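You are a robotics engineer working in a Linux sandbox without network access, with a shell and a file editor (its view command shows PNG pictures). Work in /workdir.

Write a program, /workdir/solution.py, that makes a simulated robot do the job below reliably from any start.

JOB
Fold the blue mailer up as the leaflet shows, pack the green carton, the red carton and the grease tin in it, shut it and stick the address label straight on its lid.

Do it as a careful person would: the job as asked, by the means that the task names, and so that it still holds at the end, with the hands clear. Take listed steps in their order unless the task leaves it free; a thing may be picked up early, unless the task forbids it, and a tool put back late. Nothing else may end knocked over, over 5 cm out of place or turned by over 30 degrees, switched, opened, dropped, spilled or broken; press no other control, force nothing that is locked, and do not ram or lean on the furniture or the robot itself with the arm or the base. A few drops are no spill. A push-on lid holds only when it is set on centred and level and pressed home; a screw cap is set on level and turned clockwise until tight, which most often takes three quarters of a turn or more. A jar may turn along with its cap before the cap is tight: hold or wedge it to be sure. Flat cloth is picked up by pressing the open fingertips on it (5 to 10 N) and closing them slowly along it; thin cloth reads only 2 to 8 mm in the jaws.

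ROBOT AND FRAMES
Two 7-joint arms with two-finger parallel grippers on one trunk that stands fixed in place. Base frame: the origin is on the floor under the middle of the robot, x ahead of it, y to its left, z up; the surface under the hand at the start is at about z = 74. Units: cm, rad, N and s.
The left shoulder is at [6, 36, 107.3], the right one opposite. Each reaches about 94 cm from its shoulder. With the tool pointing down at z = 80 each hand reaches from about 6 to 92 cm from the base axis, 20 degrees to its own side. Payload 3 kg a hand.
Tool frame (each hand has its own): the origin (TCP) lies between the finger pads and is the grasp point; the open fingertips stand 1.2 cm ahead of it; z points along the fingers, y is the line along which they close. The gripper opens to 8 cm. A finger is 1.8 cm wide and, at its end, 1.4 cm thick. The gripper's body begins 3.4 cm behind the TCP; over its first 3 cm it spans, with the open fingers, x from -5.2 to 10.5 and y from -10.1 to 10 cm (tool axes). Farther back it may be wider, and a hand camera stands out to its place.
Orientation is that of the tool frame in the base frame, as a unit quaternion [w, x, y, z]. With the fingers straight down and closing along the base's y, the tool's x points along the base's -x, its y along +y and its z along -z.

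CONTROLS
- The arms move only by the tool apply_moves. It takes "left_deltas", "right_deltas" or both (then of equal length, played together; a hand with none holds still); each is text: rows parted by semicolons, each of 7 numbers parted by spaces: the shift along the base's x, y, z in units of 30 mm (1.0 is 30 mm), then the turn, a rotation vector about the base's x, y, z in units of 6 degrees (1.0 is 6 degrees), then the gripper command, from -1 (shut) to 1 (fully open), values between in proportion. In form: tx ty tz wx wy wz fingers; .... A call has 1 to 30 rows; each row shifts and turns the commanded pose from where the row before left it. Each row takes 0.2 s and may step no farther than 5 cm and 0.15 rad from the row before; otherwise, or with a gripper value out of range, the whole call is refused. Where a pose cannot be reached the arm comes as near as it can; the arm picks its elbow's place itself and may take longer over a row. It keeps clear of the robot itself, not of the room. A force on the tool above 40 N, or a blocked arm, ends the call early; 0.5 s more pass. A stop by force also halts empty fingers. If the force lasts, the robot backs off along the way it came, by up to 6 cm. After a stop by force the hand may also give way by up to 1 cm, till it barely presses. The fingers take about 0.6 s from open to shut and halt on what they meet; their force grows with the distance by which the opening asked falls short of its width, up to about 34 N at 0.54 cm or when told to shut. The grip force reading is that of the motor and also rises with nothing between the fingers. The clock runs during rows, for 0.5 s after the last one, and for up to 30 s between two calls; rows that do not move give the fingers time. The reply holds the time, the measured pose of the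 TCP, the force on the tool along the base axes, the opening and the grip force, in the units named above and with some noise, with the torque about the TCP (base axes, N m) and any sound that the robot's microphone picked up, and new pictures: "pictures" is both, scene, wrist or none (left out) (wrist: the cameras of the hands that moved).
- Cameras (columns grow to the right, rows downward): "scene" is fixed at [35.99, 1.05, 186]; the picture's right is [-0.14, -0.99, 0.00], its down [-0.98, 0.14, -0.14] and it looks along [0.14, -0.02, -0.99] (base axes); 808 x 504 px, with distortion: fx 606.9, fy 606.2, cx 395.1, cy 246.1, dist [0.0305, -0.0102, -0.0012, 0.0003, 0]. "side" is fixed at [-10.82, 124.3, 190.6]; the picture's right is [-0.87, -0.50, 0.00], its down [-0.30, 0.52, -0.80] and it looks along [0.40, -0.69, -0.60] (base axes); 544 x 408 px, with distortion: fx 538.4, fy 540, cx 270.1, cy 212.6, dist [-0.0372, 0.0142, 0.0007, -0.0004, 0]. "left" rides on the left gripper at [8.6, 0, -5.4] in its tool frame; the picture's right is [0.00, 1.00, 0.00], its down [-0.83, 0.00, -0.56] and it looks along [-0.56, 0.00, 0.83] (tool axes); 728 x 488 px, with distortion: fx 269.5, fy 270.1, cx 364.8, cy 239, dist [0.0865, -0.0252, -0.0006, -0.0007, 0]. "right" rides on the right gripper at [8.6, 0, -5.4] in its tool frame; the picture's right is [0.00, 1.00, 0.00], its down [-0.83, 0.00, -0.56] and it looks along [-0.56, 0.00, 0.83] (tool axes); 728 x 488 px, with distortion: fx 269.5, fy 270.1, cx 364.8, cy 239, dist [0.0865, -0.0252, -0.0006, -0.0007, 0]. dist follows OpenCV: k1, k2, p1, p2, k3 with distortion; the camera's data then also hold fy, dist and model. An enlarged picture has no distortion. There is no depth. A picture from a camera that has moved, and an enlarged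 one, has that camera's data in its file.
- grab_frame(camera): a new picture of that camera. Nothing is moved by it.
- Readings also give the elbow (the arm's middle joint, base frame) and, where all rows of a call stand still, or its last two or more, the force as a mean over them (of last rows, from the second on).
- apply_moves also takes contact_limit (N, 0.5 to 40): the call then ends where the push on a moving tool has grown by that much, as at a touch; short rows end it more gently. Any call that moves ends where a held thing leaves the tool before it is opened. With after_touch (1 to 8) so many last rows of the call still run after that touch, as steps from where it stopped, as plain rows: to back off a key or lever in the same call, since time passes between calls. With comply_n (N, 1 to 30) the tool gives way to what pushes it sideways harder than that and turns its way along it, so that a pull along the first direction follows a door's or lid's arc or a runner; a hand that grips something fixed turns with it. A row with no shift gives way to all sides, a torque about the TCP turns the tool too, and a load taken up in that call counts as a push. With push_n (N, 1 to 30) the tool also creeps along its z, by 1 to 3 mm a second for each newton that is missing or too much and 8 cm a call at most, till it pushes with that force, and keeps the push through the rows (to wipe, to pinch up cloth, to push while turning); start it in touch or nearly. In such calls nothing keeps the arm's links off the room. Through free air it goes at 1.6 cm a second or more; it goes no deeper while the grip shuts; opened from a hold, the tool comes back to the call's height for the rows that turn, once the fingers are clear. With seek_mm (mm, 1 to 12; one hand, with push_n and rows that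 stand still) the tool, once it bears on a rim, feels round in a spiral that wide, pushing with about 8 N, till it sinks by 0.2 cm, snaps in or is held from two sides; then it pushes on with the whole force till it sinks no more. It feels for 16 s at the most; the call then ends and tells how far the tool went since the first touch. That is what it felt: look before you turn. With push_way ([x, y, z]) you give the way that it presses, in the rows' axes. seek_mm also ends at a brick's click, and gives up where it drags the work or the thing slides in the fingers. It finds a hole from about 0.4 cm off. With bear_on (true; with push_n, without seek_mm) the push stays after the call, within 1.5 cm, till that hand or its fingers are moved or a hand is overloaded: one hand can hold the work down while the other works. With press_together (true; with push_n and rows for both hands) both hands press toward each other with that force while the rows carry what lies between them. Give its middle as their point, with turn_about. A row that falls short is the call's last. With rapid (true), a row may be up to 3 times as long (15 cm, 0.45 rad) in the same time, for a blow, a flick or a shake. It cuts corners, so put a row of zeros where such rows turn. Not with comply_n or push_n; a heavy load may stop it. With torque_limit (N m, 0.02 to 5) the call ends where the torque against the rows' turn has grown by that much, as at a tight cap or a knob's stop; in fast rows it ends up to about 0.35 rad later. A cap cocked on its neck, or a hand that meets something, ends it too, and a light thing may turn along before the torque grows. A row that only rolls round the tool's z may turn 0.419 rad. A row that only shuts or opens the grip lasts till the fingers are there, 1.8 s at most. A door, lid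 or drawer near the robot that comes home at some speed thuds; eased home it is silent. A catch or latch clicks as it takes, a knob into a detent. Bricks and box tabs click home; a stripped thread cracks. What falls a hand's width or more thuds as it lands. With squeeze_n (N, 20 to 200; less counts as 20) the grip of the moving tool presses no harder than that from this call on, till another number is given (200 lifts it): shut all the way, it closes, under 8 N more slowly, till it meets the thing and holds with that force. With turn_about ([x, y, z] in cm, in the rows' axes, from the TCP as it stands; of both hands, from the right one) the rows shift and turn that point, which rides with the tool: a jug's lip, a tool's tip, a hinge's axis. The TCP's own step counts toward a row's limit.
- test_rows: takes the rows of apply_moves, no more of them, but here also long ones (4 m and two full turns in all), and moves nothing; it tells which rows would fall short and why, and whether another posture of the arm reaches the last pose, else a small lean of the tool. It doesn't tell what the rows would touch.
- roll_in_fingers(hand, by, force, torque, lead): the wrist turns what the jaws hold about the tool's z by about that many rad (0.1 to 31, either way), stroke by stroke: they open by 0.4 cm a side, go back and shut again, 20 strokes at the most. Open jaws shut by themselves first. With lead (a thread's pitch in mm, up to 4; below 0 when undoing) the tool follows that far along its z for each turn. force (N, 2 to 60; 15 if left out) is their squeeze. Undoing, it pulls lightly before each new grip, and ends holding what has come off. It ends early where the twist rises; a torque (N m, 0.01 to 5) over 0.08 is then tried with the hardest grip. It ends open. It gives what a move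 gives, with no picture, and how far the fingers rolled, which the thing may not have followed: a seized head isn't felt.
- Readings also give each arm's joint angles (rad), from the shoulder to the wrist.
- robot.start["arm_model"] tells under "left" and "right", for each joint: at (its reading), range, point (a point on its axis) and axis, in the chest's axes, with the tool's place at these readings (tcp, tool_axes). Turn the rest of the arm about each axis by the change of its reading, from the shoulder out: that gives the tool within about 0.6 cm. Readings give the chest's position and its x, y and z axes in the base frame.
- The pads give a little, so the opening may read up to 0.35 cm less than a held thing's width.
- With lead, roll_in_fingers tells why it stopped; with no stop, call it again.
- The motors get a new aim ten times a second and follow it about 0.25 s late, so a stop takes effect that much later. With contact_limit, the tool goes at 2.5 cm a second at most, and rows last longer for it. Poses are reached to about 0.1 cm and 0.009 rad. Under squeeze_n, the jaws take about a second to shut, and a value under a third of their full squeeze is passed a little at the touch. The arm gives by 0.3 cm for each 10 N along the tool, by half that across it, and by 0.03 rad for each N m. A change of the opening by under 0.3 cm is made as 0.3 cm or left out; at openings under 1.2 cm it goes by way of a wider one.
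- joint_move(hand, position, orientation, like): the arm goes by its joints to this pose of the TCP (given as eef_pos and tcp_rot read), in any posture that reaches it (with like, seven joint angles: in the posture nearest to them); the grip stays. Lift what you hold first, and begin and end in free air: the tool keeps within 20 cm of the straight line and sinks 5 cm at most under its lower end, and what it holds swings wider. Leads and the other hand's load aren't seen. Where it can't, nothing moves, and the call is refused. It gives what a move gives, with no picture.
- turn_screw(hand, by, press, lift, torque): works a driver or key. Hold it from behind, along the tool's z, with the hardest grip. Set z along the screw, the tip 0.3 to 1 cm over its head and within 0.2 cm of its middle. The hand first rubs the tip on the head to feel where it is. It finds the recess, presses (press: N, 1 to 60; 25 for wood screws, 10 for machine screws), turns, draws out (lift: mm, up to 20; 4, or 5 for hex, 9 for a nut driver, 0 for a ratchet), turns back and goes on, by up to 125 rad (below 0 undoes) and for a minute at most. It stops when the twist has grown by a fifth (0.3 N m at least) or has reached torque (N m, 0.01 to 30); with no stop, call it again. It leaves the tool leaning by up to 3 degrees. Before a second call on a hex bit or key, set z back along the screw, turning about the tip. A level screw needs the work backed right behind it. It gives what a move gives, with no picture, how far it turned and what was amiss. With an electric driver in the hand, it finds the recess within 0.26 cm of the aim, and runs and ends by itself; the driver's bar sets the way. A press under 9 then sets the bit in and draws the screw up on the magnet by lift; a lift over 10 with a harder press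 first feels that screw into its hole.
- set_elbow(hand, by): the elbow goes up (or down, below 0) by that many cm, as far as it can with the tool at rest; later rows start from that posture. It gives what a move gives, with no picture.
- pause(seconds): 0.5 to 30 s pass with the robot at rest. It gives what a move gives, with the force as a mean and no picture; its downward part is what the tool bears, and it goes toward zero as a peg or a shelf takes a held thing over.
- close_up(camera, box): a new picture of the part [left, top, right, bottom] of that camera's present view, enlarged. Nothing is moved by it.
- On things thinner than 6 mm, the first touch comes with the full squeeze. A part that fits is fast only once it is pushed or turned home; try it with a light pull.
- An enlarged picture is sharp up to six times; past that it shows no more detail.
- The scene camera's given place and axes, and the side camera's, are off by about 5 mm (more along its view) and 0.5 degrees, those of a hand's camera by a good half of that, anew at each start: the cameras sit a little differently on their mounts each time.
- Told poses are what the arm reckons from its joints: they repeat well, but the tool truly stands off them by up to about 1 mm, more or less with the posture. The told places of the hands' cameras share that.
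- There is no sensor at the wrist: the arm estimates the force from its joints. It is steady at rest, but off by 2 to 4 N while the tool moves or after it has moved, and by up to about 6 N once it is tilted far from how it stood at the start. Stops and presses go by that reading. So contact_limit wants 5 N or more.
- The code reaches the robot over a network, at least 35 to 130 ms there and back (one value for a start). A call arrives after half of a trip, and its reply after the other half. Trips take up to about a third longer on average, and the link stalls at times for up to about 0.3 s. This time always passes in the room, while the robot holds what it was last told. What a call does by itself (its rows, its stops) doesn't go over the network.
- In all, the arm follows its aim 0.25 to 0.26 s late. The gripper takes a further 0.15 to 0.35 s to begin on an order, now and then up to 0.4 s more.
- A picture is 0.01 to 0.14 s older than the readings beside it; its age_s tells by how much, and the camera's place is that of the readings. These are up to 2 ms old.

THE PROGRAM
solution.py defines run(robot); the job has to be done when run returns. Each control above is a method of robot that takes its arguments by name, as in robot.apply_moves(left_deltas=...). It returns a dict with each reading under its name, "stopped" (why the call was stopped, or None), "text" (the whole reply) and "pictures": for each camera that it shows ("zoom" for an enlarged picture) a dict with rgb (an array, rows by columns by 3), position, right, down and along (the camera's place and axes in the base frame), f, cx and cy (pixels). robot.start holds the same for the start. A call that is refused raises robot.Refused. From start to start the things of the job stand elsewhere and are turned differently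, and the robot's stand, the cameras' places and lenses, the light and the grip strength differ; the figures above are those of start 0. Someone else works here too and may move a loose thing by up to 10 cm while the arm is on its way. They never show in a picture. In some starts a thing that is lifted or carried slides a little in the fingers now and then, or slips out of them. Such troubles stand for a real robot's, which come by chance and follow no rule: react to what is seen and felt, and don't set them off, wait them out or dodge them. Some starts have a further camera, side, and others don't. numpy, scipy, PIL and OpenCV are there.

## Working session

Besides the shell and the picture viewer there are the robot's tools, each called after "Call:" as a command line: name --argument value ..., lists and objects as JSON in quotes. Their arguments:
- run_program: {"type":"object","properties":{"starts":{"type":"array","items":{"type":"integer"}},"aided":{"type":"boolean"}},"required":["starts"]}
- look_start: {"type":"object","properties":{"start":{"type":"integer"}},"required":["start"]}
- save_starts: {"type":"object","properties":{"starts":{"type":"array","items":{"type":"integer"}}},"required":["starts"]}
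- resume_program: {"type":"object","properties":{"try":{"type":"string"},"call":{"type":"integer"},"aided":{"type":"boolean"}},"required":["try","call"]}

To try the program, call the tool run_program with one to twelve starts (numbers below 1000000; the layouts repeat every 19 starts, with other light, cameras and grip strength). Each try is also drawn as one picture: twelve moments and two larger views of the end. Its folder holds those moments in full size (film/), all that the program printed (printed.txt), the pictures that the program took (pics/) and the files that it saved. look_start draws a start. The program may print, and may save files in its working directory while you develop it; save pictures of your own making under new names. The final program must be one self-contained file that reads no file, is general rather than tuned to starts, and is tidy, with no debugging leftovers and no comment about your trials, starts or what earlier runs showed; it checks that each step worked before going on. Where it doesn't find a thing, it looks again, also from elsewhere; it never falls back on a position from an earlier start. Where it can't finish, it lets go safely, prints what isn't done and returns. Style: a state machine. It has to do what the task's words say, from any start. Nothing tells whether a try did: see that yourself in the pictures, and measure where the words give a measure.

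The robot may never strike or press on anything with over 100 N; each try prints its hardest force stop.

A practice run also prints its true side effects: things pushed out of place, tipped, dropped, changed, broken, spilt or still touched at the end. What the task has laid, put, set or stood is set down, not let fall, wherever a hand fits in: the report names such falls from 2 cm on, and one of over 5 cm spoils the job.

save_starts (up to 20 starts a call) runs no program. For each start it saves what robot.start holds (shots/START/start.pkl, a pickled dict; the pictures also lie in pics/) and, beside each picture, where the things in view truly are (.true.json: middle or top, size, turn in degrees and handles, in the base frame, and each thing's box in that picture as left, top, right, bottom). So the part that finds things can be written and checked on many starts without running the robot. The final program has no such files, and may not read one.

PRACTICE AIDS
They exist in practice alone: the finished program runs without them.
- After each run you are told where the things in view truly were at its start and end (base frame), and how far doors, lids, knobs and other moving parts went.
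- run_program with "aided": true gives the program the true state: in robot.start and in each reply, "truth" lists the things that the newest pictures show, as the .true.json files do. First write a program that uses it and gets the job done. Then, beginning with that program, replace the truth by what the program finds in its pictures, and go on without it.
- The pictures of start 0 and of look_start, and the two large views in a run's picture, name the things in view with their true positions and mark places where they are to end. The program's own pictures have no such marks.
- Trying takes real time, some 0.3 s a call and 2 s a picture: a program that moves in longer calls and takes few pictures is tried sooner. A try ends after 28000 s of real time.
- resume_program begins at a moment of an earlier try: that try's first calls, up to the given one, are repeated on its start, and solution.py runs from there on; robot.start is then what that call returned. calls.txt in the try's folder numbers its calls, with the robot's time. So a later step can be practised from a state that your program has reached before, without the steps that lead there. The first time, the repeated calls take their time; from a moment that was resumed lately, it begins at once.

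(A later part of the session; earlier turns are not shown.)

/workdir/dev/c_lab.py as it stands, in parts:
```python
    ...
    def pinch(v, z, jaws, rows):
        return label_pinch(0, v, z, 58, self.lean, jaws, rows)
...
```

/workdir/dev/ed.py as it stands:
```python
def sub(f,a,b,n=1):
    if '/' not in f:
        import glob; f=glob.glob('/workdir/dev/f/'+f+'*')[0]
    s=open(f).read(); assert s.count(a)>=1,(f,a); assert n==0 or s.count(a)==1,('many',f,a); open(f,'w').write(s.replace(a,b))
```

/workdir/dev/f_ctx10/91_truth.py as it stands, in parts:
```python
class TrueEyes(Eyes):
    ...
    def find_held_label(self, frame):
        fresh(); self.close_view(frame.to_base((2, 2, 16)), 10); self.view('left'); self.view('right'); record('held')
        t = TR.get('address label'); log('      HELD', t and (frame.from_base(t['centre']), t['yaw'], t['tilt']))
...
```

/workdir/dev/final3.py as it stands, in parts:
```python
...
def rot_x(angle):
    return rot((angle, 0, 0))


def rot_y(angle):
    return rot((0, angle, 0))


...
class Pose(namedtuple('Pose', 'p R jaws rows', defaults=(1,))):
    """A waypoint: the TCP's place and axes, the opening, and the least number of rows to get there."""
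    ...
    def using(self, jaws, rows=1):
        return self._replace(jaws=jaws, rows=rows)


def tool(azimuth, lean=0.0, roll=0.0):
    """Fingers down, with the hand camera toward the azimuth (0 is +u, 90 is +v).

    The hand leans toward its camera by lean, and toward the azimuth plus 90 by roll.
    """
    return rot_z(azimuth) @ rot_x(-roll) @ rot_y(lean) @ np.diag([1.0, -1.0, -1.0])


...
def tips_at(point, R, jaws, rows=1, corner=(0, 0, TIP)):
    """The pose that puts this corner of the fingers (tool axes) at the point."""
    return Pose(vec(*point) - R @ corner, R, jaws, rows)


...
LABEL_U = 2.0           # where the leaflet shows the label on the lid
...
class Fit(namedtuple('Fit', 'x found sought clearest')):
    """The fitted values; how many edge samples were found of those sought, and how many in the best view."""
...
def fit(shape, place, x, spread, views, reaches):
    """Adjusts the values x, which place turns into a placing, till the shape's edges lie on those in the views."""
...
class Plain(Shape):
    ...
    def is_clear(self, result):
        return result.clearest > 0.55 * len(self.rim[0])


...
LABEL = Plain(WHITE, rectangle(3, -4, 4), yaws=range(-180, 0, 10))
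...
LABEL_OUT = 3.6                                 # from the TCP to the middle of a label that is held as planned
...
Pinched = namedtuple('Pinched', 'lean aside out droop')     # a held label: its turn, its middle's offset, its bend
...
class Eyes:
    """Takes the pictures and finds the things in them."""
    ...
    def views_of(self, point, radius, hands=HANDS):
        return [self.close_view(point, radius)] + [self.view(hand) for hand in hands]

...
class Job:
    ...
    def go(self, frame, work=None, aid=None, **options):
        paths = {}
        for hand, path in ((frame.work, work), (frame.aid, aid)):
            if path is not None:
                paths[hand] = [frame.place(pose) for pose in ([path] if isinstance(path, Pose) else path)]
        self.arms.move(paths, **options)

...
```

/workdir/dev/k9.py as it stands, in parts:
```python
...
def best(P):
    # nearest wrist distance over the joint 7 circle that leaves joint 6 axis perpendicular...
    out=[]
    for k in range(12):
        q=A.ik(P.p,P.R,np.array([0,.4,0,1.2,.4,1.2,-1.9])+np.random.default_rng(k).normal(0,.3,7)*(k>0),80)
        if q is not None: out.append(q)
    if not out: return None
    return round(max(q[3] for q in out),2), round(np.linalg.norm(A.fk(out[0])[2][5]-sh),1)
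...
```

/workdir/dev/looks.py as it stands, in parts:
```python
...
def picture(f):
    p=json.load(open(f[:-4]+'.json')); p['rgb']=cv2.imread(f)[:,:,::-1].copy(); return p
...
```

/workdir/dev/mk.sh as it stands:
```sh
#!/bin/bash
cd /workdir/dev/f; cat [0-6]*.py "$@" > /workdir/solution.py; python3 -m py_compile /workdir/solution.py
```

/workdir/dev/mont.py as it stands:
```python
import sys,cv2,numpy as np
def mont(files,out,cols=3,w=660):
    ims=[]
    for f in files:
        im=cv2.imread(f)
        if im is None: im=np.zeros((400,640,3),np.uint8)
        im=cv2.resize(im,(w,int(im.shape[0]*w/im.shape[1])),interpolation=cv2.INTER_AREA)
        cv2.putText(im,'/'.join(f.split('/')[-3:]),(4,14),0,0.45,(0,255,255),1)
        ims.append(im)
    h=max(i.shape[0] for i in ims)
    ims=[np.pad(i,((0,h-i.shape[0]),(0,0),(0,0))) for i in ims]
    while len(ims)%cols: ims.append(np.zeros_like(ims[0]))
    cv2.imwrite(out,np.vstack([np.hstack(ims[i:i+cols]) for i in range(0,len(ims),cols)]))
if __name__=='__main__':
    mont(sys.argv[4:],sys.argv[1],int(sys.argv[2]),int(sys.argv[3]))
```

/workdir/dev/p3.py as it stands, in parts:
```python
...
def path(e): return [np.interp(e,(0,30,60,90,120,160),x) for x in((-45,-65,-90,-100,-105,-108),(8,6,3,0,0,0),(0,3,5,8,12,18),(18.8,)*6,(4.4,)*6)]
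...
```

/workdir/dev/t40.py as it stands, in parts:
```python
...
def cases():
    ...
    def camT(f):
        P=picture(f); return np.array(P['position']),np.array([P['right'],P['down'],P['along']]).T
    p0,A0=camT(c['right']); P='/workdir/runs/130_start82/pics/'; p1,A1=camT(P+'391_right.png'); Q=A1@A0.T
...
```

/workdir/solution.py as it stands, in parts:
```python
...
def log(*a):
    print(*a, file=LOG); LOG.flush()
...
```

```bash
cd /workdir && R=runs/133_start80; python3 dev/mont.py v/m1.png 3 520 $R/l1.png $R/l2.png $R/l3.png $R/s0.png $R/s3.png $R/l4.png
```

```text
(no output)
```

View /workdir/v/m1.png

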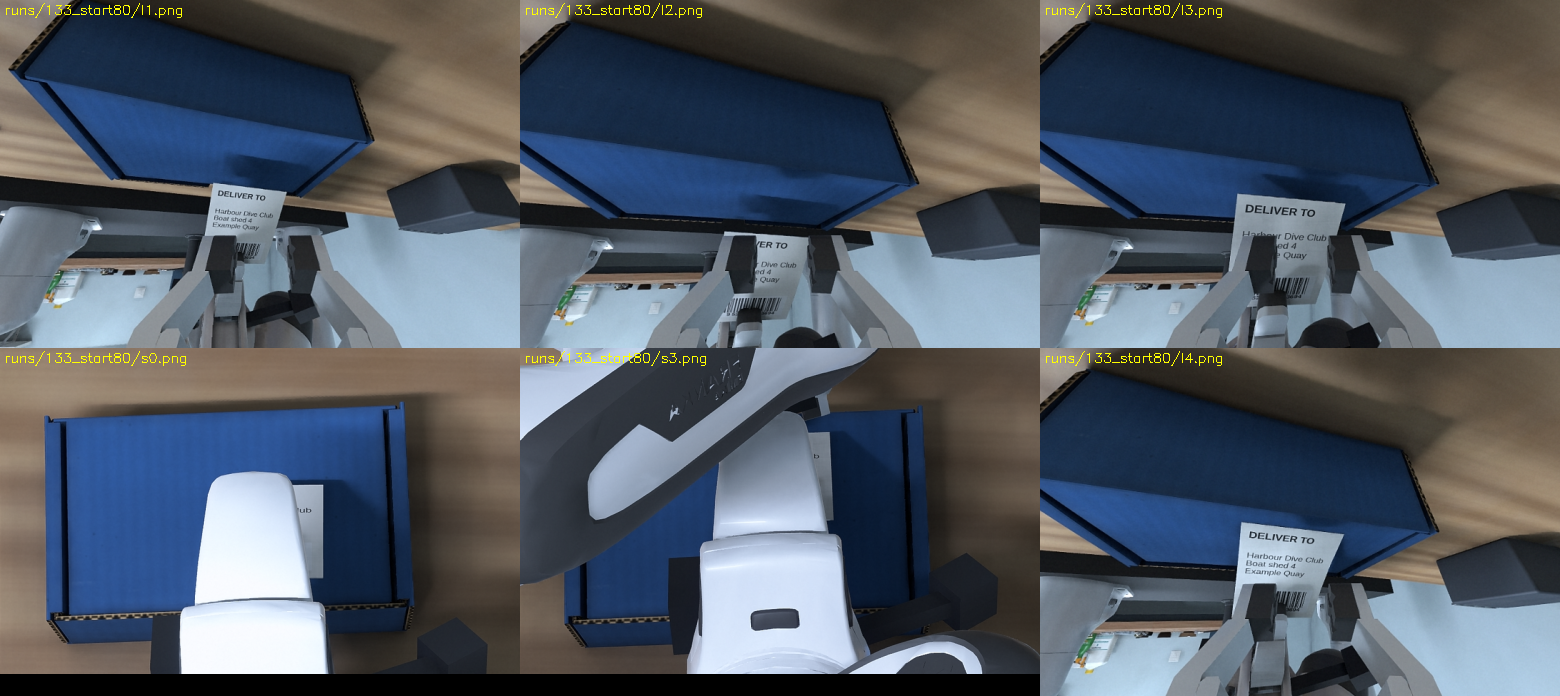

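```bash
cd /workdir && cat > dev/t42.py <<'E'
from t40 import *
def camT(f):
    P=picture(f); return np.array(P['position']),np.array([P['right'],P['down'],P['along']]).T
for c in cases():
    f=c['files'][1][0]; fs=sorted(glob.glob(os.path.dirname(f)+'/*.png')); j=fs.index(f)
    p0,A0=camT(fs[j-1]); p1,A1=camT(fs[j+3]); Q=A1@A0.T; assert 'right' in fs[j+3] and 'left' in fs[j+2]
    d=dict(c,files=[(fs[j+1],'scene'),(fs[j+2],'left')],p=p1+Q@(c['p']-p0),R=Q@c['R'])
    row=[]; pl=35.*(c['true']>25)
    for e in (c,d):
        V=views_of(g,e)
        def place(x):
            lean, aside, out, droop, sag = x
            R = e['R'] @ rot_y(lean)
            return (R @ rot_x(90 - droop))[None], (e['p'] + R @ (aside, sag, LABEL_OUT + out))[None]
        b=max((fit(LABEL, place, (pl + turn, 0, out, 5, 0.3), (12, 1, 1, 4, 0.15), V[1:],(1.2, 0.7, 0.4, 0.25, 0.15)) for out in (0, 1.2) for turn in (0, -18, 18)), key=Fit.merit)
        row.append('%5.1f %5.2f %5.2f %4.1f (%3d)'%(b.x[0]-c['true'],*b.x[1:4],b.found))
    print(c['run'],'%5.1f'%c['true'],*row,sep=' | ')
E
cd dev && python3 t42.py
```

```text
104_start29 |   0.4 |   0.2  0.03  0.34  4.2 ( 69) |  -0.2  0.03  0.36  3.5 ( 55)Traceback (most recent call last):
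  File "/workdir/dev/t42.py", line 6, in <module>
    p0,A0=camT(fs[j-1]); p1,A1=camT(fs[j+3]); Q=A1@A0.T; assert 'right' in fs[j+3] and 'left' in fs[j+2]
                                                                ^^^^^^^^^^^^^^^^^^^^^^^^^^^^^^^^^^^^^^^^
AssertionError
```

```bash
cd /workdir/dev && sed -i "s/    p0,A0=camT(fs\[j-1\]);/    if not('right.png' in fs[j+3] and 'left.png' in fs[j+2]): print(c['run'],[os.path.basename(x) for x in fs[j-1:j+5]]); continue\n    p0,A0=camT(fs[j-1]);/" t42.py && python3 t42.py; sed -n 112,135p f/34_eyes.py
```

```text
104_start29 |   0.4 |   0.2  0.03  0.34  4.2 ( 69) |  -0.2  0.03  0.36  3.5 ( 55)
104_start32 ['419_right.png', '421_left.png', '422_right.png', '424_zoom.png', '425_left.png', '426_right.png']
104_start33 |   0.8 |   0.4  0.12  0.39  3.8 ( 70) |   0.3  0.09  0.26  3.9 ( 41)
104_start34 |   0.1 |  -0.3  0.09 -0.25  3.6 ( 64) |   0.1 -0.01 -0.26  3.8 ( 45)
105_start22 |  -0.2 |  -0.1  0.30  0.31  4.0 ( 80) |   0.3  0.27  0.19  4.1 ( 63)
105_start25 |   0.1 |   0.7  0.16  0.78  4.3 ( 72) |   0.3  0.14  0.71  4.1 ( 59)
105_start35 |   0.1 |   0.5 -0.03  0.44  3.9 ( 72) |  -0.7  0.06  0.32  5.1 ( 49)
105_start36 |   0.3 |   0.2 -0.21 -0.47  3.2 ( 75) |   0.3 -0.21 -0.56  3.8 ( 50)
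105_start37 |   0.1 |   0.9  0.05 -0.24  3.5 ( 72) |   1.0  0.01 -0.36  4.3 ( 58)
110_start19 |   0.6 |   1.0  0.21  0.05  4.2 ( 73) |  -0.3  0.34  0.02  3.9 ( 60)
110_start20 |  35.3 |  -0.0 -0.00 -0.03  3.9 ( 75) |  -0.5 -0.07 -0.18  4.9 ( 47)
110_start21 |   0.2 |  -0.3  0.07 -0.65  3.9 ( 72) |   0.3 -0.04 -0.61  3.7 ( 61)
110_start25 |   0.2 |   0.6  0.12 -0.06  3.6 ( 68) |  -0.4  0.18 -0.02  3.4 ( 59)
110_start26 |   0.7 |   1.1  0.14  0.04  4.5 ( 70) |   0.4  0.17 -0.03  3.8 ( 56)
110_start30 |   0.1 |  -0.6  0.15 -0.05  3.5 ( 63) |   0.2  0.08 -0.12  3.7 ( 55)
110_start35 |   0.1 |   0.3  0.11  0.05  3.7 ( 68) |  -0.7  0.15  0.04  4.4 ( 56)
120_start41 |   0.6 |  -0.4  0.11 -0.07  4.1 ( 76) |  -0.3  0.07 -0.10  3.8 ( 58)
120_start43 |   0.6 |   0.2  0.28 -0.08  4.3 ( 65) |   0.2  0.26 -0.10  3.6 ( 55)
120_start47 |   0.3 |   0.2  0.04 -0.10  4.1 ( 72) |  -0.2  0.06 -0.12  3.6 ( 59)
120_start48 |  -0.8 |   0.6 -0.14  0.18  4.0 ( 75) |  -0.5 -0.07  0.11  4.0 ( 60)
120_start50 |  -0.0 |   0.4  0.05 -0.23  3.8 ( 66) |  -0.0  0.05 -0.24  3.5 ( 61)
120_start51 |   0.4 |  -0.4 -0.17 -0.10  3.8 ( 67) |  -0.4 -0.17 -0.14  3.6 ( 55)
120_start52 |   1.3 |  -0.9  0.24  0.01  4.3 ( 62) |  -0.6  0.10  0.02  3.6 ( 56)
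120_start53 |   0.1 |  -0.1  0.02 -0.19  3.6 ( 76) |  -0.2 -0.01 -0.27  4.4 ( 58)
120_start56 |   0.2 |   0.3  0.04 -0.61  4.2 ( 64) |   0.4  0.01 -0.69  3.7 ( 53)
131_start80 |  -0.8 |   4.0  0.14  0.00  3.9 ( 65) |   3.0  0.17  0.02  3.9 ( 59)
131_start82 |  -1.3 |  -0.2 -0.07 -0.92  3.5 ( 66) |  -0.1 -0.09 -0.96  3.8 ( 59)
130_start82 |  18.0 |   3.7  0.26  0.20  4.0 ( 56) |   3.9  0.18  0.13  4.1 ( 45)
        middle = np.clip(self.overhead.project(point), half, self.overhead.size - half)
        box = np.clip([*(middle - half), *(middle + half)], 0, np.tile(self.overhead.size, 2)).astype(int)
        reply = self.arms.call('close_up', camera='scene', box=box.tolist())
        return View(reply['pictures']['zoom'], self.cameras['scene'])

    def views_of(self, point, radius, hands=HANDS):
        return [self.close_view(point, radius)] + [self.view(hand) for hand in hands]

    def tour(self):
        """Whole pictures from all cameras with the hands parked, and from the hands at their lookouts."""
        self.arms.park()
        views = [self.view(name) for name in self.cameras]
        self.arms.move(LOOKOUT, **FAST)
        views += [self.view(hand) for hand in HANDS]
        self.arms.park()
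        return views

    def survey(self):
        """Finds the flat blank and the bench; the blank also shows how the cameras sit on their mounts."""
        def place(x):
            for camera, mount in zip(self.cameras.values(), x[3:].reshape(-1, 6)):
                camera.mount = mount
            return mailer_placing(Frame(*x[:3]), FLAT)
```

```bash
cd /workdir && grep -n "def side_wall" -A92 dev/f/60_job.py; diff <(awk '{print $4}' runs/130_start80/calls.txt) <(awk '{print $4}' runs/131_start80/calls.txt) | head -12; grep -n "^== " runs/131_start80/log.txt | head -14 | tr '\n' ' '
```

```text
249:    def side_wall(self):
250-        """Folds the ears of one end in, and rolls its side wall over them till the tabs click home."""
251-        end, first = END[self.side], self.side < 0
252-        outer, roll_in = self.folds[end + ' outer'], self.folds[end + ' top'] + self.folds[end + ' inner']
253-        if outer > 76 and (self.arms.clicks >= 2 or self.squeezes >= 2 and roll_in > 150):
254-            self.folds.update(locked(end))
255-            self.side, self.squeezes, self.arms.clicks = -self.side, 0, 0
256-            return 'side_wall' if first else 'centre'
257-        self.expect('lid', **locked(end))
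258-        goal = self.bench.place_for(end + ' wall', self.side)
259-        frame, grip = self.take_front_wall(self.side, -5.5, 15 if first else 21)
260-        self.carry(frame, grip, goal, 1.5)
261-        self.look(*['back'] * first)
262-        frame = self.mailer.facing(self.side)
263-        grip = frame.take(goal.place(grip))
264-        onward = [on_inner_wall(90, angle, 15, 4.7, 7) for angle in (69, 80)] + [astride_side(11.6, 5.6, 15, 7)]
265-        if outer < 30:
266-            self.fold_ears(frame)
267-            self.get_under_side(frame, grip)
268-            self.go(frame, side_rolled(32, 14))
269-        elif roll_in < 80 and outer < 76:                       # it has sprung back half way
270-            start = on_inner_wall(outer - 25, roll_in, 25, 4.8)
271-            self.go(frame, [start.shifted(2, 0, 10), start] + side_rolled(outer - 10, roll_in))
272-        else:
273-            onward = side_embraced(outer)
274-        if first:
275-            self.leave_front_wall(frame, grip)
276-            self.prop_back_wall(frame)
277-        self.go(frame, onward)
278-        self.lock_side(frame)
279-        if first:
280-            self.go(frame, aid=tips_at((-20, 8, 21), tool(180), 0))
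281-        else:
282-            self.leave_front_wall(frame, grip)
283-        self.stand_back()
284-        return 'side_wall'
285-
286-    def fold_ears(self, frame):
287-        back_ear, front_ear = (f'{END[frame.side]} {name}' for name in ('back ear', 'front ear'))
288-        back = self.folds['back']
289-        if self.folds[back_ear] < 68:
290-            start, last = on_back_ear(0, back, 3, gap=1.2), on_back_ear(72, back)
291-            self.go(frame, [start.shifted(7, 0, 12, rows=1), start.shifted(4, 0, 2, rows=1), start])
292-            self.go(frame, [on_back_ear(ear, back) for ear in (0, 20, 35, 50, 65, 90, 110, 125, 140, 146)])
293-            self.folds[back_ear] = 81.0
294-            self.arms.wait(5)
295-            self.go(frame, [on_back_ear(110, back), on_back_ear(90, back), last, last.shifted(1, -4, 8, R=tool(-90))])
296-        if self.folds[front_ear] < 65:
297-            start, last = on_front_ear(-12, 3, gap=0.8), on_front_ear(65)
298-            self.go(frame, [start.shifted(dz=7, rows=1), start]
299-                    + [on_front_ear(ear) for ear in (-12, 0, 20, 40, 60, 80, 100, 120, 140)])
300-            self.folds[front_ear] = 78.0
301-            self.arms.wait(5)
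302-            self.go(frame, [on_front_ear(110), on_front_ear(85), last, last.shifted(1, 0, 12)])
303-        self.look(*['back'] * (frame.side < 0), back_ear, front_ear)
304-        if min(self.folds[back_ear], self.folds[front_ear]) < 55:
305-            raise Trouble('an ear is not folded in')
306-
307-    def get_under_side(self, frame, grip):
308-        """Lifts the mailer till a finger gets under the side flap, and sets it down again."""
309-        def lifted(share, rows=2):
310-            up = max(share, 0)
311-            tilt = rot_x(12 * up * first) @ rot_y(-4 * up)
312-            return grip.turned(tilt, grip.p).shifted(dz=(7 if first else 4.6) * share, rows=rows)
313-
314-        first = frame.side < 0
315-        self.go(frame, under_side(28).shifted(dz=12), [lifted(0.3, 3), lifted(1, 5)])
316-        self.go(frame, [under_side(26), under_side(23.5, 5)])
317-        self.go(frame, [under_side(u, 3) for u in (23.3, 22.9, 22.4, 22.0)],
318-                [lifted(share) for share in (0.6, 0.3, 0.1, -0.02)])
319-
320-    def prop_back_wall(self, frame):
321-        start = behind_far_wing(self.folds['back'] - 8, 2, gap=2)
322-        self.go(frame, aid=[start.shifted(-7, -12, 6), start.shifted(-7, 0, 2), start]
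323-                + [behind_far_wing(back) for back in (70, 80, 88, 90)])
324-
325-    def lock_side(self, frame):
326-        """Sinks the jaws astride the wall, shuts them on it and rocks them till both tabs are home."""
327-        self.go(frame, [astride_side(11, 5.5, 15, 6.2), astride_side(10.5, 5.4, 15, 5.4),
328-                        astride_side(10.4, 4.5, 12, 5.4), astride_side(10.3, 3.1, 0, 5.4, rows=4)])
329-        self.go(frame, [astride_side(10.1, 3.2, 0, jaws) for jaws in (4.6, 3.8, 3.0, 2.2)])
330-        self.go(frame, astride_side(10, 3.2, 0, 0, 1.6))
331-        for roll in (3, 5, 7, 9):
332-            self.go(frame, astride_side(10, 3.2, roll, 0, 1.0))
333-            if self.arms.opening(frame.work) < 1.0:
334-                break
335-        self.go(frame, [astride_side(10, 3.2, -roll, 0, (0.92 + 2.2 * sin(roll)) / cos(roll))
336-                        for roll in (0, 5, 10, 15)])
337-        self.squeezes += 1
338-        self.go(frame, astride_side(10, 3.2, -15, 3.2, 1.5))
339-        self.go(frame, [tips_at((9.5, 0, 4.5), tool(-90), 4.5, 3), tips_at((10, -1, 9.3), tool(-90), 4.5),
340-                        tips_at((17, -3, 11), tool(-90), 4.5), tips_at((23, -6, 20), tool(-70), 4.5)])
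341-
153,177d152
< close_up
< grab_frame
< grab_frame
< apply_moves
< close_up
< grab_frame
< grab_frame
< apply_moves
< apply_moves
< apply_moves
< apply_moves
1:== survey call 0 9:== front_wall call 9 11:== overhang call 9 19:== overhang call 19 21:== front_wall call 19 34:== front_wall call 34 36:== square_up call 34 49:== square_up call 49 51:== back_wall call 49 74:== square_up call 74 76:== side_wall call 74 112:== side_wall call 116 114:== side_wall call 116 151:== side_wall call 158 
```

```bash
cd /workdir && paste <(sed -n 117,165p runs/130_start80/calls.txt | cut -c1-30) <(sed -n 117,165p runs/131_start80/calls.txt| cut -c1-30) | awk '{printf "%s %s %s | %s %s\n",$1,$2,substr($4,1,5),$6,substr($8,1,5)}' | tr '\n' ';'; echo; sed -n 114,151p runs/131_start80/log.txt | grep -v STATE | cut -c1-140
```

```text
117 294.5 apply | 288.8 apply;118 294.6 close | 288.9 close;119 294.8 grab_ | 289.0 grab_;120 294.9 grab_ | 289.1 grab_;121 299.5 apply | 293.0 apply;122 300.9 apply | 294.4 apply;123 303.2 apply | 296.7 apply;124 305.8 apply | 299.3 apply;125 306.6 apply | 300.2 apply;126 306.8 close | 300.3 close;127 306.9 grab_ | 300.4 grab_;128 307.1 grab_ | 300.5 grab_;129 311.8 apply | 305.3 apply;130 317.9 apply | 311.3 apply;131 323.5 pause | 316.9 pause;132 326.1 apply | 319.4 apply;133 332.0 apply | 325.2 apply;134 337.7 pause | 330.8 pause;135 340.5 apply | 333.7 apply;136 340.6 close | 333.8 close;137 340.7 grab_ | 333.9 grab_;138 340.9 grab_ | 334.1 grab_;139 344.1 apply | 337.3 apply;140 346.8 apply | 340.0 apply;141 349.8 apply | 343.0 apply;142 355.3 apply | 348.4 apply;143 357.9 apply | 351.0 apply;144 362.5 apply | 355.7 apply;145 367.4 apply | 359.4 apply;146 368.7 apply | 360.9 apply;147 370.0 apply | 362.6 apply;148 371.8 apply | 364.4 apply;149 373.2 apply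 | 368.2 apply;150 375.6 apply | 370.1 apply;151 378.6 apply | 373.3 apply;152 379.4 apply | 374.5 apply;153 379.6 close | 377.1 apply;154 379.7 grab_ | 379.7 apply;155 379.9 grab_ | 383.8 joint;156 384.1 apply | 384.0 close;157 384.3 close | 384.1 grab_;158 384.4 grab_ | 384.3 grab_;159 384.6 grab_ | 387.7 apply;160 389.6 apply | 387.8 close;161 391.2 apply | 387.9 grab_;162 392.1 apply | 388.1 grab_;163 394.7 apply | 392.5 apply;164 395.5 apply | 393.9 apply;165 395.6 close | 395.7 apply;
== side_wall call 116
#117 t=289 approach:1413 | l e0.03 F1,-2,2 o3.96 el20,23 
      LOOK approach:1414<take_front_wall:1434<side_wall:1589 [60.25, -5.42, -89.86] d=0.03 s=0.69 ERR=0.07 | 
#121 t=293 take_front_wall:1435 | l e0.05 F0,-2,1 o0.26 el24,20 
#122 t=294 carry:1460 | l e0.15 F0,-1,1 o0.26 el23,20 
#123 t=297 carry:1463 | l e0.10 F0,-3,0 o0.26 el23,26 
#124 t=299 carry:1466 | l e0.09 F-1,-1,0 o0.26 el24,26 
#125 t=300 carry:1471 | l e0.08 F-1,-1,0 o0.26 el24,26 
      LOOK side_wall:1591 [60.02, 10.04, -89.63] d=0.11 s=0.65 ERR=0.10 | 
#129 t=305 fold_ears:1621 | r e0.02 F2,1,0 o8.01 el33,-23 
#130 t=311 fold_ears:1622 | r e0.03 F0,0,-1 o7.99 el18,-9 
#131 t=317 pause 
#132 t=319 fold_ears:1625 | r e0.09 F2,0,0 o8.01 el18,-17 
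#133 t=325 fold_ears:1628 | r e0.08 F2,-2,0 o7.99 el24,-17 
#134 t=331 pause 
#135 t=334 fold_ears:1632 | r e0.02 F1,0,-1 o8.01 el19,-24 
      LOOK fold_ears:1633<side_wall:1596 [60.15, 10.23, -89.83] d=0.26 s=0.53 ERR=0.29 RB=85 RF=79 | 
#139 t=337 get_under_side:1645 | l e0.10 F0,-1,0 o0.26 el22,28 | r e0.04 F1,1,0 o0.00 el21,-30 
#140 t=340 get_under_side:1646 | r e0.04 F2,0,-1 o0.00 el27,-26 
#141 t=343 get_under_side:1647 | l e0.13 F0,0,3 o0.26 el24,26 | r e0.03 F2,0,0 o0.00 el27,-25 
#142 t=348 side_wall:1598 | r e0.08 F2,-1,0 o7.00 el23,-19 
#143 t=351 side_wall:1607 | r e0.03 F1,0,2 o7.04 el27,-22 
#144 t=356 lock_side:1657 | r e0.05 F1,0,3 o5.43 el30,-23 
#145 t=359 lock_side:1659 | r e0.09 F1,3,0 o2.27 el30,-23 
#146 t=361 lock_side:1660 | r e0.16 F1,1,3 o1.72 el30,-24 
#147 t=363 lock_side:1662 | r e0.23 F1,2,5 o1.10 el30,-24 
#148 t=364 lock_side:1662 | r e0.16 F2,2,4 o0.97 el30,-24 
#149 t=368 lock_side:1665 | r e0.34 F2,0,5 o1.25 el34,-27  heard: click, click
#150 t=370 lock_side:1668 | r e0.03 F0,0,1 o3.21 el33,-26 
#151 t=373 lock_side:1669 | r e0.04 F1,1,-1 o4.51 el20,-38 
#152 t=374 leave_front_wall:1441 | l e0.05 F-1,-2,0 o3.48 el24,26 
#153 t=377 leave_front_wall:1443 | l e0.05 F0,-2,0 o3.96 el10,36 
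#154 t=380 stand_back:1405 | l e0.10 F0,-2,0 o3.96 el12,37 | r e0.05 F2,2,0 o4.51 el11,-59 
#155 t=384 joint_move | r e0.04 F1,0,1 o4.51 el12,-37 
   straighten right [-1.67  0.84  1.76  2.12 -0.47  1.19 -1.25] [-0.1  -0.06 -0.05  2.12  0.41  1.16 -1.91]
      LOOK stand_back:1407<side_wall:1613 [59.97, 10.1, -89.77] d=0.23 s=0.80 ERR=0.08 Ro=87 Rt=81 Ri=87 RF=90 RB=89 F=89 B=90 lid=0 | 
== side_wall call 158
```

```bash
cd /workdir && cat dev/ed.py && python3 - <<'E'
import sys; sys.path.insert(0,'dev')
from ed import sub
sub('60',"""        self.go(feeder, under + lift + [pinch(-2.15, 8.1, 0, 5)])
        self.arms.confirm_hold""","""        self.go(feeder, under + lift)
        with suppress(Blocked):                                 # the opening tells whether the pinch has worked
            self.go(feeder, lift[-1].using(0, 5))
        self.arms.confirm_hold""")
sub('34',"""                        (1.2, 0.7, 0.4, 0.25, 0.15)) for out in (0, 1.2) for turn in (0, -18, 18)), key=Fit.merit)
        return Pinched(*best.x[:4]) if LABEL.is_clear(best) else planned
""","""                        (1.2, 0.7, 0.4, 0.25, 0.15)) for out in (0, 1.2) for turn in range(-36, 37, 12)), key=Fit.merit)
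        return Pinched(*best.x[:4]) if best.found > 0.35 * len(LABEL.rim[0]) else None
""")
sub('34','''"""How the label lies in that hand, as the other one sees it."""''','''"""How the label lies in that hand, if the other one sees enough of it past its own fingers."""''')
sub('60',"""        self.go(frame, aid=[tips_at((-12, 8, 22), tool(135), 2.4), watch])
        held = self.eyes.find_held_label('right', 'left', held)
        lay, leave""","""        self.go(frame, aid=tips_at((-12, 8, 22), tool(135), 2.4))
        held = self.watch_label(frame, held)
        lay, leave""")
sub('60',"""        watch = tips_at((LABEL_U, 5, 14), tool(105, 27), 2.4)
""","")
sub('60',"""    def smooth_label(self):""","""    def watch_label(self, frame, planned):
        \"\"\"How the label lies in the right hand, seen from the left one; as it was pinched if it cannot be made out.\"\"\"
        for v, z, lean in ((5, 14, 27), (6, 16, 20)):
            self.go(frame, aid=tips_at((LABEL_U, v, z), tool(105, lean), 2.4))
            held = self.eyes.find_held_label('right', 'left', planned)
            if held:
                return held
        return planned

    def smooth_label(self):""")
E
sed -i 's/log(.      HELD., vec(\*r), t and/log("      HELD", r and vec(*r), r and t and/' dev/f/91_truth.py; grep -n HELD dev/f/91_truth.py | cut -c1-100
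cat > dev/c_lab3.py <<'E'
def custom(self):
    f = self.eyes.find_held_label; n = [0]
    def once(*a):
        r = f(*a); n[0] += 1
        return r if n[0] > 1 else None
    self.eyes.find_held_label = once
    return 'take_label'
E
python3 dev/res.py runs/131_start82 325 dev/c_lab3.py; awk 'length>120' dev/f/[0-6]*.py
```

```text
def sub(f,a,b,n=1):
    if '/' not in f:
        import glob; f=glob.glob('/workdir/dev/f/'+f+'*')[0]
    s=open(f).read(); assert s.count(a)>=1,(f,a); assert n==0 or s.count(a)==1,('many',f,a); open(f,'w').write(s.replace(a,b))
36:    log("      HELD", r and vec(*r), r and t and ((t['centre'] - P.p) @ P.R @ rot_y(r.lean), t['y
take_label 325 [57.21, 0.36, -89.11]
```

Call:
resume_program --try "runs/131_start82" --call 325 --aided true

```text
start 82: the program ran to its end; ended at 722 s after 61 calls; force stops 0; side effects: none; picture: runs/134_start82/film.png
truly, at the start (base frame, cm): blue mailer middle [56.3, 16.5, 74.1], turned -111.0 degrees; green carton middle [83.4, 45.9, 75.6], turned -93.0 degrees; blue mailer inside top [56.7, 16.4, 74.3], turned -111.0 degrees; red carton middle [75.6, 46.3, 75.6], turned -93.0 degrees; grease tin middle [68.0, 46.6, 75.6], turned -93.0 degrees; address label middle [63.2, -23.8, 81.5], turned -121.0 degrees; blue mailer right inner wall middle [48.9, -2.9, 74.1], turned to 0.0 degrees (shut 90.0, open 0.0); blue mailer right wall top middle [50.2, 0.6, 74.1], turned to 0.0 degrees (shut 90.0, open 0.0); blue mailer right outer wall middle [51.6, 4.1, 74.1], turned to -0.0 degrees (shut 90.0, open 0.0); blue mailer left front ear middle [52.3, 30.9, 74.1], turned to -0.0 degrees (shut 90.0, open 0.0); blue mailer right back ear middle [60.4, 2.1, 74.1], turned to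 0.0 degrees (shut 90.0, open 0.0); blue mailer right front ear middle [43.7, 8.5, 74.1], turned to -0.0 degrees (shut 90.0, open 0.0); blue mailer right lid wing middle [69.1, -0.5, 74.1], turned to 0.0 degrees (shut 90.0, open 0.0); blue mailer left inner wall middle [63.8, 35.9, 74.1], turned to 0.0 degrees (shut 90.0, open 0.0); blue mailer left wall top middle [62.5, 32.5, 74.1], turned to 0.0 degrees (shut 90.0, open 0.0); blue mailer left outer wall middle [61.1, 28.9, 74.1], turned to -0.0 degrees (shut 90.0, open 0.0)
truly, at the end (base frame, cm): blue mailer middle [57.3, 0.2, 74.1], turned -89.0 degrees; green carton middle [58.1, -2.7, 75.1], turned 1.0 degrees; blue mailer inside top [57.7, 0.2, 74.3], turned -89.0 degrees; red carton middle [58.2, 3.3, 75.1], turned 1.0 degrees; grease tin middle [57.3, 0.2, 76.7], turned 89.0 degrees; address label middle [57.6, -1.8, 81.0], turned -89.0 degrees; label feeder middle [66.9, -26.0, 77.7], turned -121.0 degrees; order board middle [75.4, 46.3, 74.4], turned -93.0 degrees; blue mailer left wall top middle [57.1, 9.8, 81.0], turned to 92.3 degrees (shut 90.0, open 0.0); blue mailer right wall top middle [57.4, -9.3, 81.1], turned to 80.7 degrees (shut 90.0, open 0.0); teal swim shirt middle [83.7, -47.9, 77.2], its own corners (two of the hem, then the upper outer ends) [[91.6, -47.4, 74.1], [84.4, -48.3, 74.1], [78.8, -38.1, 74.1], [89.2, -55.6, 74.1]], the middle of its top edge [75.3, -45.7, 74.5], 21% lying open; blue mailer left outer wall middle [57.1, 10.1, 77.6], turned to 89.6 degrees (shut 90.0, open 0.0); blue mailer right outer wall middle [57.4, -9.6, 77.6], turned to 89.7 degrees (shut 90.0, open 0.0); blue mailer left back ear middle [60.2, 9.8, 77.4], turned to 89.5 degrees (shut 90.0, open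 0.0); blue mailer left lid wing middle [57.3, 8.8, 78.3], turned to 92.9 degrees (shut 90.0, open 0.0); blue mailer left inner wall middle [57.1, 9.4, 77.6], turned to 87.1 degrees (shut 90.0, open 0.0)
truly, parts that move: blue mailer right inner wall turns from 90 (shut) to 0 (open) degrees: 0 at the start, 0 to 111.6 on the way, 98.7 at the end; blue mailer right wall top turns from 90 (shut) to 0 (open) degrees: 0 at the start, 0 to 98.5 on the way, 80.7 at the end; blue mailer right outer wall turns from 90 (shut) to 0 (open) degrees: -0 at the start, -0 to 90.4 on the way, 89.7 at the end; blue mailer left front ear turns from 90 (shut) to 0 (open) degrees: -0 at the start, -24.7 to 132.1 on the way, 89.5 at the end; blue mailer right back ear turns from 90 (shut) to 0 (open) degrees: 0 at the start, -1.2 to 144.6 on the way, 89.5 at the end; blue mailer right front ear turns from 90 (shut) to 0 (open) degrees: -0 at the start, -24.7 to 134.1 on the way, 89.5 at the end; blue mailer right lid wing turns from 90 (shut) to 0 (open) degrees: 0 at the start, 0 to 160 on the way, 92.1 at the end; blue mailer left inner wall turns from 90 (shut) to 0 (open) degrees: 0 at the start, 0 to 109 on the way, 87.1 at the end
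```

```bash
cd /workdir && cut -c1-150 runs/134_start82/log.txt | grep -v "^STATE\|^CAL" | head -22; cd dev; python3 - <<'E'
import t40
from t40 import *
import time
class A: pass
for c in cases():
    V=views_of(g,c); pl=35.*(c['true']>25)
    e=Eyes.__new__(Eyes); e.arms=A(); e.arms.pose=lambda h: Pose(c['p'],c['R'],0); e.view=lambda n: V[1]
    t=time.time(); r=e.find_held_label('right','left',Pinched(pl,0,0,5.))
    print(c['run'][4:], r and round(r.lean-c['true'],1), end='; ')
print(time.time()-t)
E
```

```text
== take_label call 1
      FIND address label 3 (array([ 63.31, -23.81,  81.53]), -121.0, 1.6) ([63.2, -23.8, 81.5], -121.0, 0)
#5 t=643 take_label:1888 | r e0.12 F-2,2,-2 o2.97 el29,-23 
      FIND address label 2 (array([ 63.27, -23.91,  81.51]), -121.0, 1.6) ([63.2, -23.8, 81.5], -121.0, 0)
#8 t=646 take_label:1890 | r e0.10 F0,-2,-2 o4.46 el20,-23 
      FIND address label 2 (array([ 63.35, -23.88,  81.48]), -120.8, 1.6) ([63.2, -23.8, 81.5], -121.0, 0)
#11 t=653 take_label:1894 | r e0.08 F-1,-1,-1 o1.45 el22,-21 
#12 t=655 take_label:1896 | r e0.06 F-1,0,-1 o0.03 el22,-21 
#13 t=658 take_label:1898 | r e0.07 F-1,-1,-2 o0.03 el21,-26 
== stick_label call 13
#14 t=661 approach:1413 | r e0.09 F0,-3,-1 o0.03 el14,-18 
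      LOOK approach:1414<stick_label:1922 [57.32, 0.33, -89.05] d=0.12 s=0.79 ERR=0.19 | 
#18 t=664 stick_label:1923 | l e0.07 F1,1,0 o2.48 el22,25 
#19 t=666 watch_label:1941 | l e0.11 F1,1,0 o2.48 el30,21 
      HELD [ 0.57 -0.14 -0.17  3.88] (array([-0.11,  0.26,  3.55]), -89.0, 40)
#21 t=667 watch_label:1941 | l e0.08 F2,1,0 o2.48 el29,21 
      HELD [ 0.55 -0.18 -0.19  4.15] (array([-0.12,  0.25,  3.53]), -89.0, 40)
#23 t=668 stick_label:1926 | l e0.03 F1,0,0 o2.48 el30,20 
#24 t=670 approach:1413 | r e0.06 F0,-3,-2 o0.03 el16,-16 
      LOOK approach:1414<stick_label:1927 [57.03, 0.34, -89.08] d=0.29 s=0.45 ERR=0.17 | 
#28 t=673 stick_label:1928 | r e0.07 F1,-3,-1 o0.03 el16,-15 
#29 t=675 stick_label:1930 | r e0.07 F0,-2,-1 o0.03 el16,-14 
start29 -0.1; start32 None; start33 0.5; start34 -0.1; start22 -0.3; start25 0.6; start35 0.7; start36 -0.1; start37 1.1; start19 0.8; start20 -0.2; start21 -0.2; start25 0.1; start26 1.3; start30 -0.5; start35 0.8; start41 -0.4; start43 0.1; start47 0.2; start48 0.5; start50 0.4; start51 -0.5; start52 -0.2; start53 -0.4; start56 -0.2; start80 3.6; start82 -0.3; start82 -0.0; start82 -0.0; start82 3.6; 0.15995311737060547
```

```bash
cd /workdir && dev/mk.sh && cp solution.py dev/final4.py && awk 'length>120' solution.py | wc -l && grep -c "log(\|truth" solution.py
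```

```text
0
2
```

Call:
run_program --starts '[85,86,87,88,89,90,91,92,93,94,95,96]'

```text
start 85: the program ran to its end; ended at 784 s after 416 calls; force stops 1, the hardest at 40 N; side effects: none; picture: runs/135_start85/film.png
truly, at the start (base frame, cm): blue mailer middle [46.0, 3.1, 74.1], turned -100.0 degrees; green carton middle [55.3, 35.2, 75.6], turned -85.0 degrees; blue mailer inside top [46.4, 3.0, 74.3], turned -100.0 degrees; red carton middle [47.5, 34.5, 75.6], turned -85.0 degrees; grease tin middle [39.9, 33.9, 75.6], turned -85.0 degrees; address label middle [47.0, -31.1, 81.5], turned -101.0 degrees; blue mailer right outer wall middle [43.8, -10.0, 74.1], turned to -0.0 degrees (shut 90.0, open 0.0); blue mailer right back ear middle [52.8, -10.3, 74.1], turned to 0.0 degrees (shut 90.0, open 0.0); blue mailer right wall top middle [43.1, -13.8, 74.1], turned to 0.0 degrees (shut 90.0, open 0.0); blue mailer back wall middle [55.0, 1.6, 74.1], turned to -0.0 degrees (shut 90.0, open 0.0); order board middle [47.3, 34.5, 74.4], turned -85.0 degrees; blue mailer right front ear middle [35.1, -7.2, 74.1], turned to -0.0 degrees (shut 90.0, open 0.0); blue mailer right inner wall middle [42.5, -17.4, 74.1], turned to 0.0 degrees (shut 90.0, open 0.0); blue mailer right lid wing middle [61.9, -11.0, 74.1], turned to 0.0 degrees (shut 90.0, open 0.0); blue mailer front wall middle [37.0, 4.6, 74.1], turned to 0.0 degrees (shut 90.0, open 0.0); blue mailer lid middle [63.8, 0.1, 74.1], turned to -0.0 degrees (shut 90.0, open 0.0)
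truly, at the end (base frame, cm): blue mailer middle [56.7, -0.2, 74.1], turned -89.0 degrees; green carton middle [57.3, -3.3, 75.1], turned 1.0 degrees; blue mailer inside top [57.1, -0.2, 74.3], turned -89.0 degrees; red carton middle [57.4, 2.8, 75.1], turned 1.0 degrees; grease tin middle [56.6, -0.2, 76.7], turned 95.0 degrees; address label middle [57.0, -2.2, 81.0], turned -89.0 degrees; label feeder middle [51.2, -31.9, 77.7], turned -101.0 degrees; order board middle [47.3, 34.5, 74.4], turned -85.0 degrees; orange towel middle [64.7, 56.0, 75.9], its own corners [[61.8, 51.2, 74.3], [56.1, 59.6, 74.3], [59.7, 60.9, 78.0], [77.1, 47.6, 74.3]], 36% lying open; teal swim shirt middle [68.7, -57.9, 77.2], its own corners (two of the hem, then the upper outer ends) [[76.6, -57.4, 74.1], [69.4, -58.3, 74.1], [63.8, -48.1, 74.1], [74.2, -65.6, 74.1]], the middle of its top edge [60.3, -55.7, 74.5], 21% lying open; blue mailer right wall top middle [56.8, -9.7, 81.1], turned to 84.4 degrees (shut 90.0, open 0.0); blue mailer left wall top middle [56.6, 9.3, 81.0], turned to 92.3 degrees (shut 90.0, open 0.0); blue mailer right outer wall middle [56.8, -10.0, 77.6], turned to 89.6 degrees (shut 90.0, open 0.0); blue mailer left outer wall middle [56.6, 9.7, 77.6], turned to 89.6 degrees (shut 90.0, open 0.0); blue mailer right lid wing middle [57.0, -8.9, 78.3], turned to 89.4 degrees (shut 90.0, open 0.0); blue mailer right inner wall middle [56.8, -9.3, 77.7], turned to 94.9 degrees (shut 90.0, open 0.0)
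truly, parts that move: blue mailer right outer wall turns from 90 (shut) to 0 (open) degrees: -0 at the start, -0 to 90.3 on the way, 89.6 at the end; blue mailer right back ear turns from 90 (shut) to 0 (open) degrees: 0 at the start, -1.2 to 144.3 on the way, 89.5 at the end; blue mailer right wall top turns from 90 (shut) to 0 (open) degrees: 0 at the start, 0 to 96.3 on the way, 84.4 at the end; blue mailer back wall turns from 90 (shut) to 0 (open) degrees: -0 at the start, -0.1 to 91.1 on the way, 90.9 at the end; blue mailer right front ear turns from 90 (shut) to 0 (open) degrees: -0 at the start, -27.9 to 134.8 on the way, 89.5 at the end; blue mailer right inner wall turns from 90 (shut) to 0 (open) degrees: 0 at the start, 0 to 104.9 on the way, 94.9 at the end; blue mailer right lid wing turns from 90 (shut) to 0 (open) degrees: 0 at the start, 0 to 157.5 on the way, 89.4 at the end; blue mailer front wall turns from 90 (shut) to 0 (open) degrees: 0 at the start, 0 to 146.7 on the way, 89.4 at the end
side_wall: stopped in row 3 (right hand): the force on the tool passed its limit at 40 N (the readings are from after the stop); the commanded pose is now the measured one

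start 86: the program ran to its end; ended at 746 s after 388 calls; force stops 0; side effects: none; picture: runs/135_start86/film.png
truly, at the start (base frame, cm): blue mailer middle [56.6, -2.1, 74.1], turned -100.0 degrees; green carton middle [65.3, 30.2, 75.6], turned -90.0 degrees; blue mailer inside top [57.0, -2.2, 74.3], turned -100.0 degrees; red carton middle [57.5, 30.2, 75.6], turned -90.0 degrees; grease tin middle [49.9, 30.3, 75.6], turned -90.0 degrees; address label middle [54.8, -37.3, 81.5], turned -99.0 degrees; order board middle [57.3, 30.2, 74.4], turned -90.0 degrees; blue mailer left inner wall middle [60.2, 18.4, 74.1], turned to 0.0 degrees (shut 90.0, open 0.0); blue mailer left wall top middle [59.5, 14.7, 74.1], turned to 0.0 degrees (shut 90.0, open 0.0); blue mailer right back ear middle [63.3, -15.5, 74.1], turned to 0.0 degrees (shut 90.0, open 0.0); blue mailer right wall top middle [53.6, -18.9, 74.1], turned to 0.0 degrees (shut 90.0, open 0.0); blue mailer right outer wall middle [54.3, -15.2, 74.1], turned to -0.0 degrees (shut 90.0, open 0.0); blue mailer right inner wall middle [52.9, -22.6, 74.1], turned to 0.0 degrees (shut 90.0, open 0.0); blue mailer left outer wall middle [58.9, 11.0, 74.1], turned to -0.0 degrees (shut 90.0, open 0.0); label feeder middle [59.1, -38.0, 77.7], turned -99.0 degrees; blue mailer right lid wing middle [72.4, -16.3, 74.1], turned to 0.0 degrees (shut 90.0, open 0.0)
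truly, at the end (base frame, cm): blue mailer middle [56.4, -0.1, 74.1], turned -88.0 degrees; blue mailer inside top [56.8, -0.1, 74.3], turned -88.0 degrees; red carton middle [57.1, 2.8, 75.1], turned 1.0 degrees; grease tin middle [56.4, -0.1, 76.7], turned 91.0 degrees; address label middle [56.6, -2.0, 81.0], turned -88.0 degrees; label feeder middle [59.0, -38.0, 77.7], turned -99.0 degrees; order board middle [57.3, 30.2, 74.4], turned -90.0 degrees; orange towel middle [74.8, 51.0, 75.9], its own corners [[71.8, 46.2, 74.3], [66.2, 54.6, 74.3], [69.7, 55.9, 78.0], [87.1, 42.5, 74.3]], 36% lying open; blue mailer right wall top middle [56.6, -9.6, 81.1], turned to 82.2 degrees (shut 90.0, open 0.0); blue mailer left wall top middle [56.1, 9.4, 81.1], turned to 82.9 degrees (shut 90.0, open 0.0); blue mailer right outer wall middle [56.6, -9.9, 77.6], turned to 89.6 degrees (shut 90.0, open 0.0); blue mailer left outer wall middle [56.1, 9.8, 77.6], turned to 89.6 degrees (shut 90.0, open 0.0); blue mailer left back ear middle [59.2, 9.5, 77.4], turned to 89.5 degrees (shut 90.0, open 0.0); blue mailer right inner wall middle [56.6, -9.2, 77.7], turned to 97.2 degrees (shut 90.0, open 0.0); blue mailer left inner wall middle [56.1, 9.0, 77.7], turned to 96.4 degrees (shut 90.0, open 0.0); blue mailer right lid wing middle [56.8, -8.7, 78.3], turned to 92.8 degrees (shut 90.0, open 0.0)
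truly, parts that move: blue mailer left inner wall turns from 90 (shut) to 0 (open) degrees: 0 at the start, 0 to 106.1 on the way, 96.4 at the end; blue mailer left wall top turns from 90 (shut) to 0 (open) degrees: 0 at the start, -0.5 to 98.1 on the way, 82.9 at the end; blue mailer right back ear turns from 90 (shut) to 0 (open) degrees: 0 at the start, -1.2 to 144.5 on the way, 89.5 at the end; blue mailer right wall top turns from 90 (shut) to 0 (open) degrees: 0 at the start, 0 to 89.3 on the way, 82.2 at the end; blue mailer right outer wall turns from 90 (shut) to 0 (open) degrees: -0 at the start, -0.1 to 90.4 on the way, 89.6 at the end; blue mailer right inner wall turns from 90 (shut) to 0 (open) degrees: 0 at the start, 0 to 108.4 on the way, 97.2 at the end; blue mailer left outer wall turns from 90 (shut) to 0 (open) degrees: -0 at the start, -0 to 90.4 on the way, 89.6 at the end; blue mailer right lid wing turns from 90 (shut) to 0 (open) degrees: 0 at the start, 0 to 157.1 on the way, 92.8 at the end

start 87: the program ran to its end; ended at 743 s after 391 calls; force stops 0; side effects: none; picture: runs/135_start87/film.png
truly, at the start (base frame, cm): blue mailer middle [38.0, 4.2, 74.1], turned -73.0 degrees; green carton middle [48.3, 34.0, 75.6], turned -94.0 degrees; blue mailer inside top [38.4, 4.3, 74.3], turned -73.0 degrees; red carton middle [40.5, 34.6, 75.6], turned -94.0 degrees; grease tin middle [32.9, 35.2, 75.6], turned -94.0 degrees; address label middle [47.4, -32.6, 81.5], turned -116.0 degrees; blue mailer right back ear middle [50.2, -4.6, 74.1], turned to 0.0 degrees (shut 90.0, open 0.0); blue mailer right outer wall middle [42.0, -8.5, 74.1], turned to -0.0 degrees (shut 90.0, open 0.0); blue mailer right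 wall top middle [43.1, -12.1, 74.1], turned to 0.0 degrees (shut 90.0, open 0.0); blue mailer right inner wall middle [44.2, -15.7, 74.1], turned to 0.0 degrees (shut 90.0, open 0.0); blue mailer right lid wing middle [58.6, -1.2, 74.1], turned to 0.0 degrees (shut 90.0, open 0.0); blue mailer back wall middle [46.7, 6.9, 74.1], turned to -0.0 degrees (shut 90.0, open 0.0); blue mailer right front ear middle [33.0, -10.0, 74.1], turned to -0.0 degrees (shut 90.0, open 0.0); blue mailer lid middle [55.3, 9.5, 74.1], turned to -0.0 degrees (shut 90.0, open 0.0); orange towel middle [59.7, 56.0, 75.9], its own corners [[56.8, 51.2, 74.3], [51.1, 59.6, 74.3], [54.7, 60.9, 78.0], [72.1, 47.6, 74.3]], 36% lying open; order board middle [40.3, 34.6, 74.4], turned -94.0 degrees
truly, at the end (base frame, cm): blue mailer middle [57.3, -0.1, 74.1], turned -91.0 degrees; green carton middle [57.9, -3.3, 75.1], turned -1.0 degrees; blue mailer inside top [57.7, -0.2, 74.3], turned -91.0 degrees; red carton middle [58.2, 2.7, 75.1], turned -1.0 degrees; grease tin middle [57.4, -0.2, 76.7], turned 85.0 degrees; address label middle [57.5, -2.2, 81.0], turned -91.0 degrees; label feeder middle [51.2, -34.5, 77.7], turned -116.0 degrees; orange towel middle [59.7, 56.0, 75.9], its own corners [[56.8, 51.2, 74.3], [51.1, 59.6, 74.3], [54.7, 60.9, 78.0], [72.1, 47.6, 74.3]], 36% lying open; teal swim shirt middle [63.7, -57.9, 77.2], its own corners (two of the hem, then the upper outer ends) [[71.6, -57.4, 74.1], [64.4, -58.3, 74.1], [58.8, -48.1, 74.1], [69.2, -65.6, 74.1]], the middle of its top edge [55.3, -55.7, 74.5], 21% lying open; order board middle [40.3, 34.6, 74.4], turned -94.0 degrees; blue mailer right wall top middle [57.1, -9.7, 81.1], turned to 81.6 degrees (shut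 90.0, open 0.0); blue mailer left wall top middle [57.5, 9.4, 81.1], turned to 81.6 degrees (shut 90.0, open 0.0); blue mailer right outer wall middle [57.1, -10.0, 77.6], turned to 89.7 degrees (shut 90.0, open 0.0); blue mailer left outer wall middle [57.5, 9.7, 77.6], turned to 89.7 degrees (shut 90.0, open 0.0); blue mailer right lid wing middle [57.3, -8.8, 78.3], turned to 91.5 degrees (shut 90.0, open 0.0); blue mailer right back ear middle [60.2, -9.7, 77.4], turned to 89.5 degrees (shut 90.0, open 0.0)
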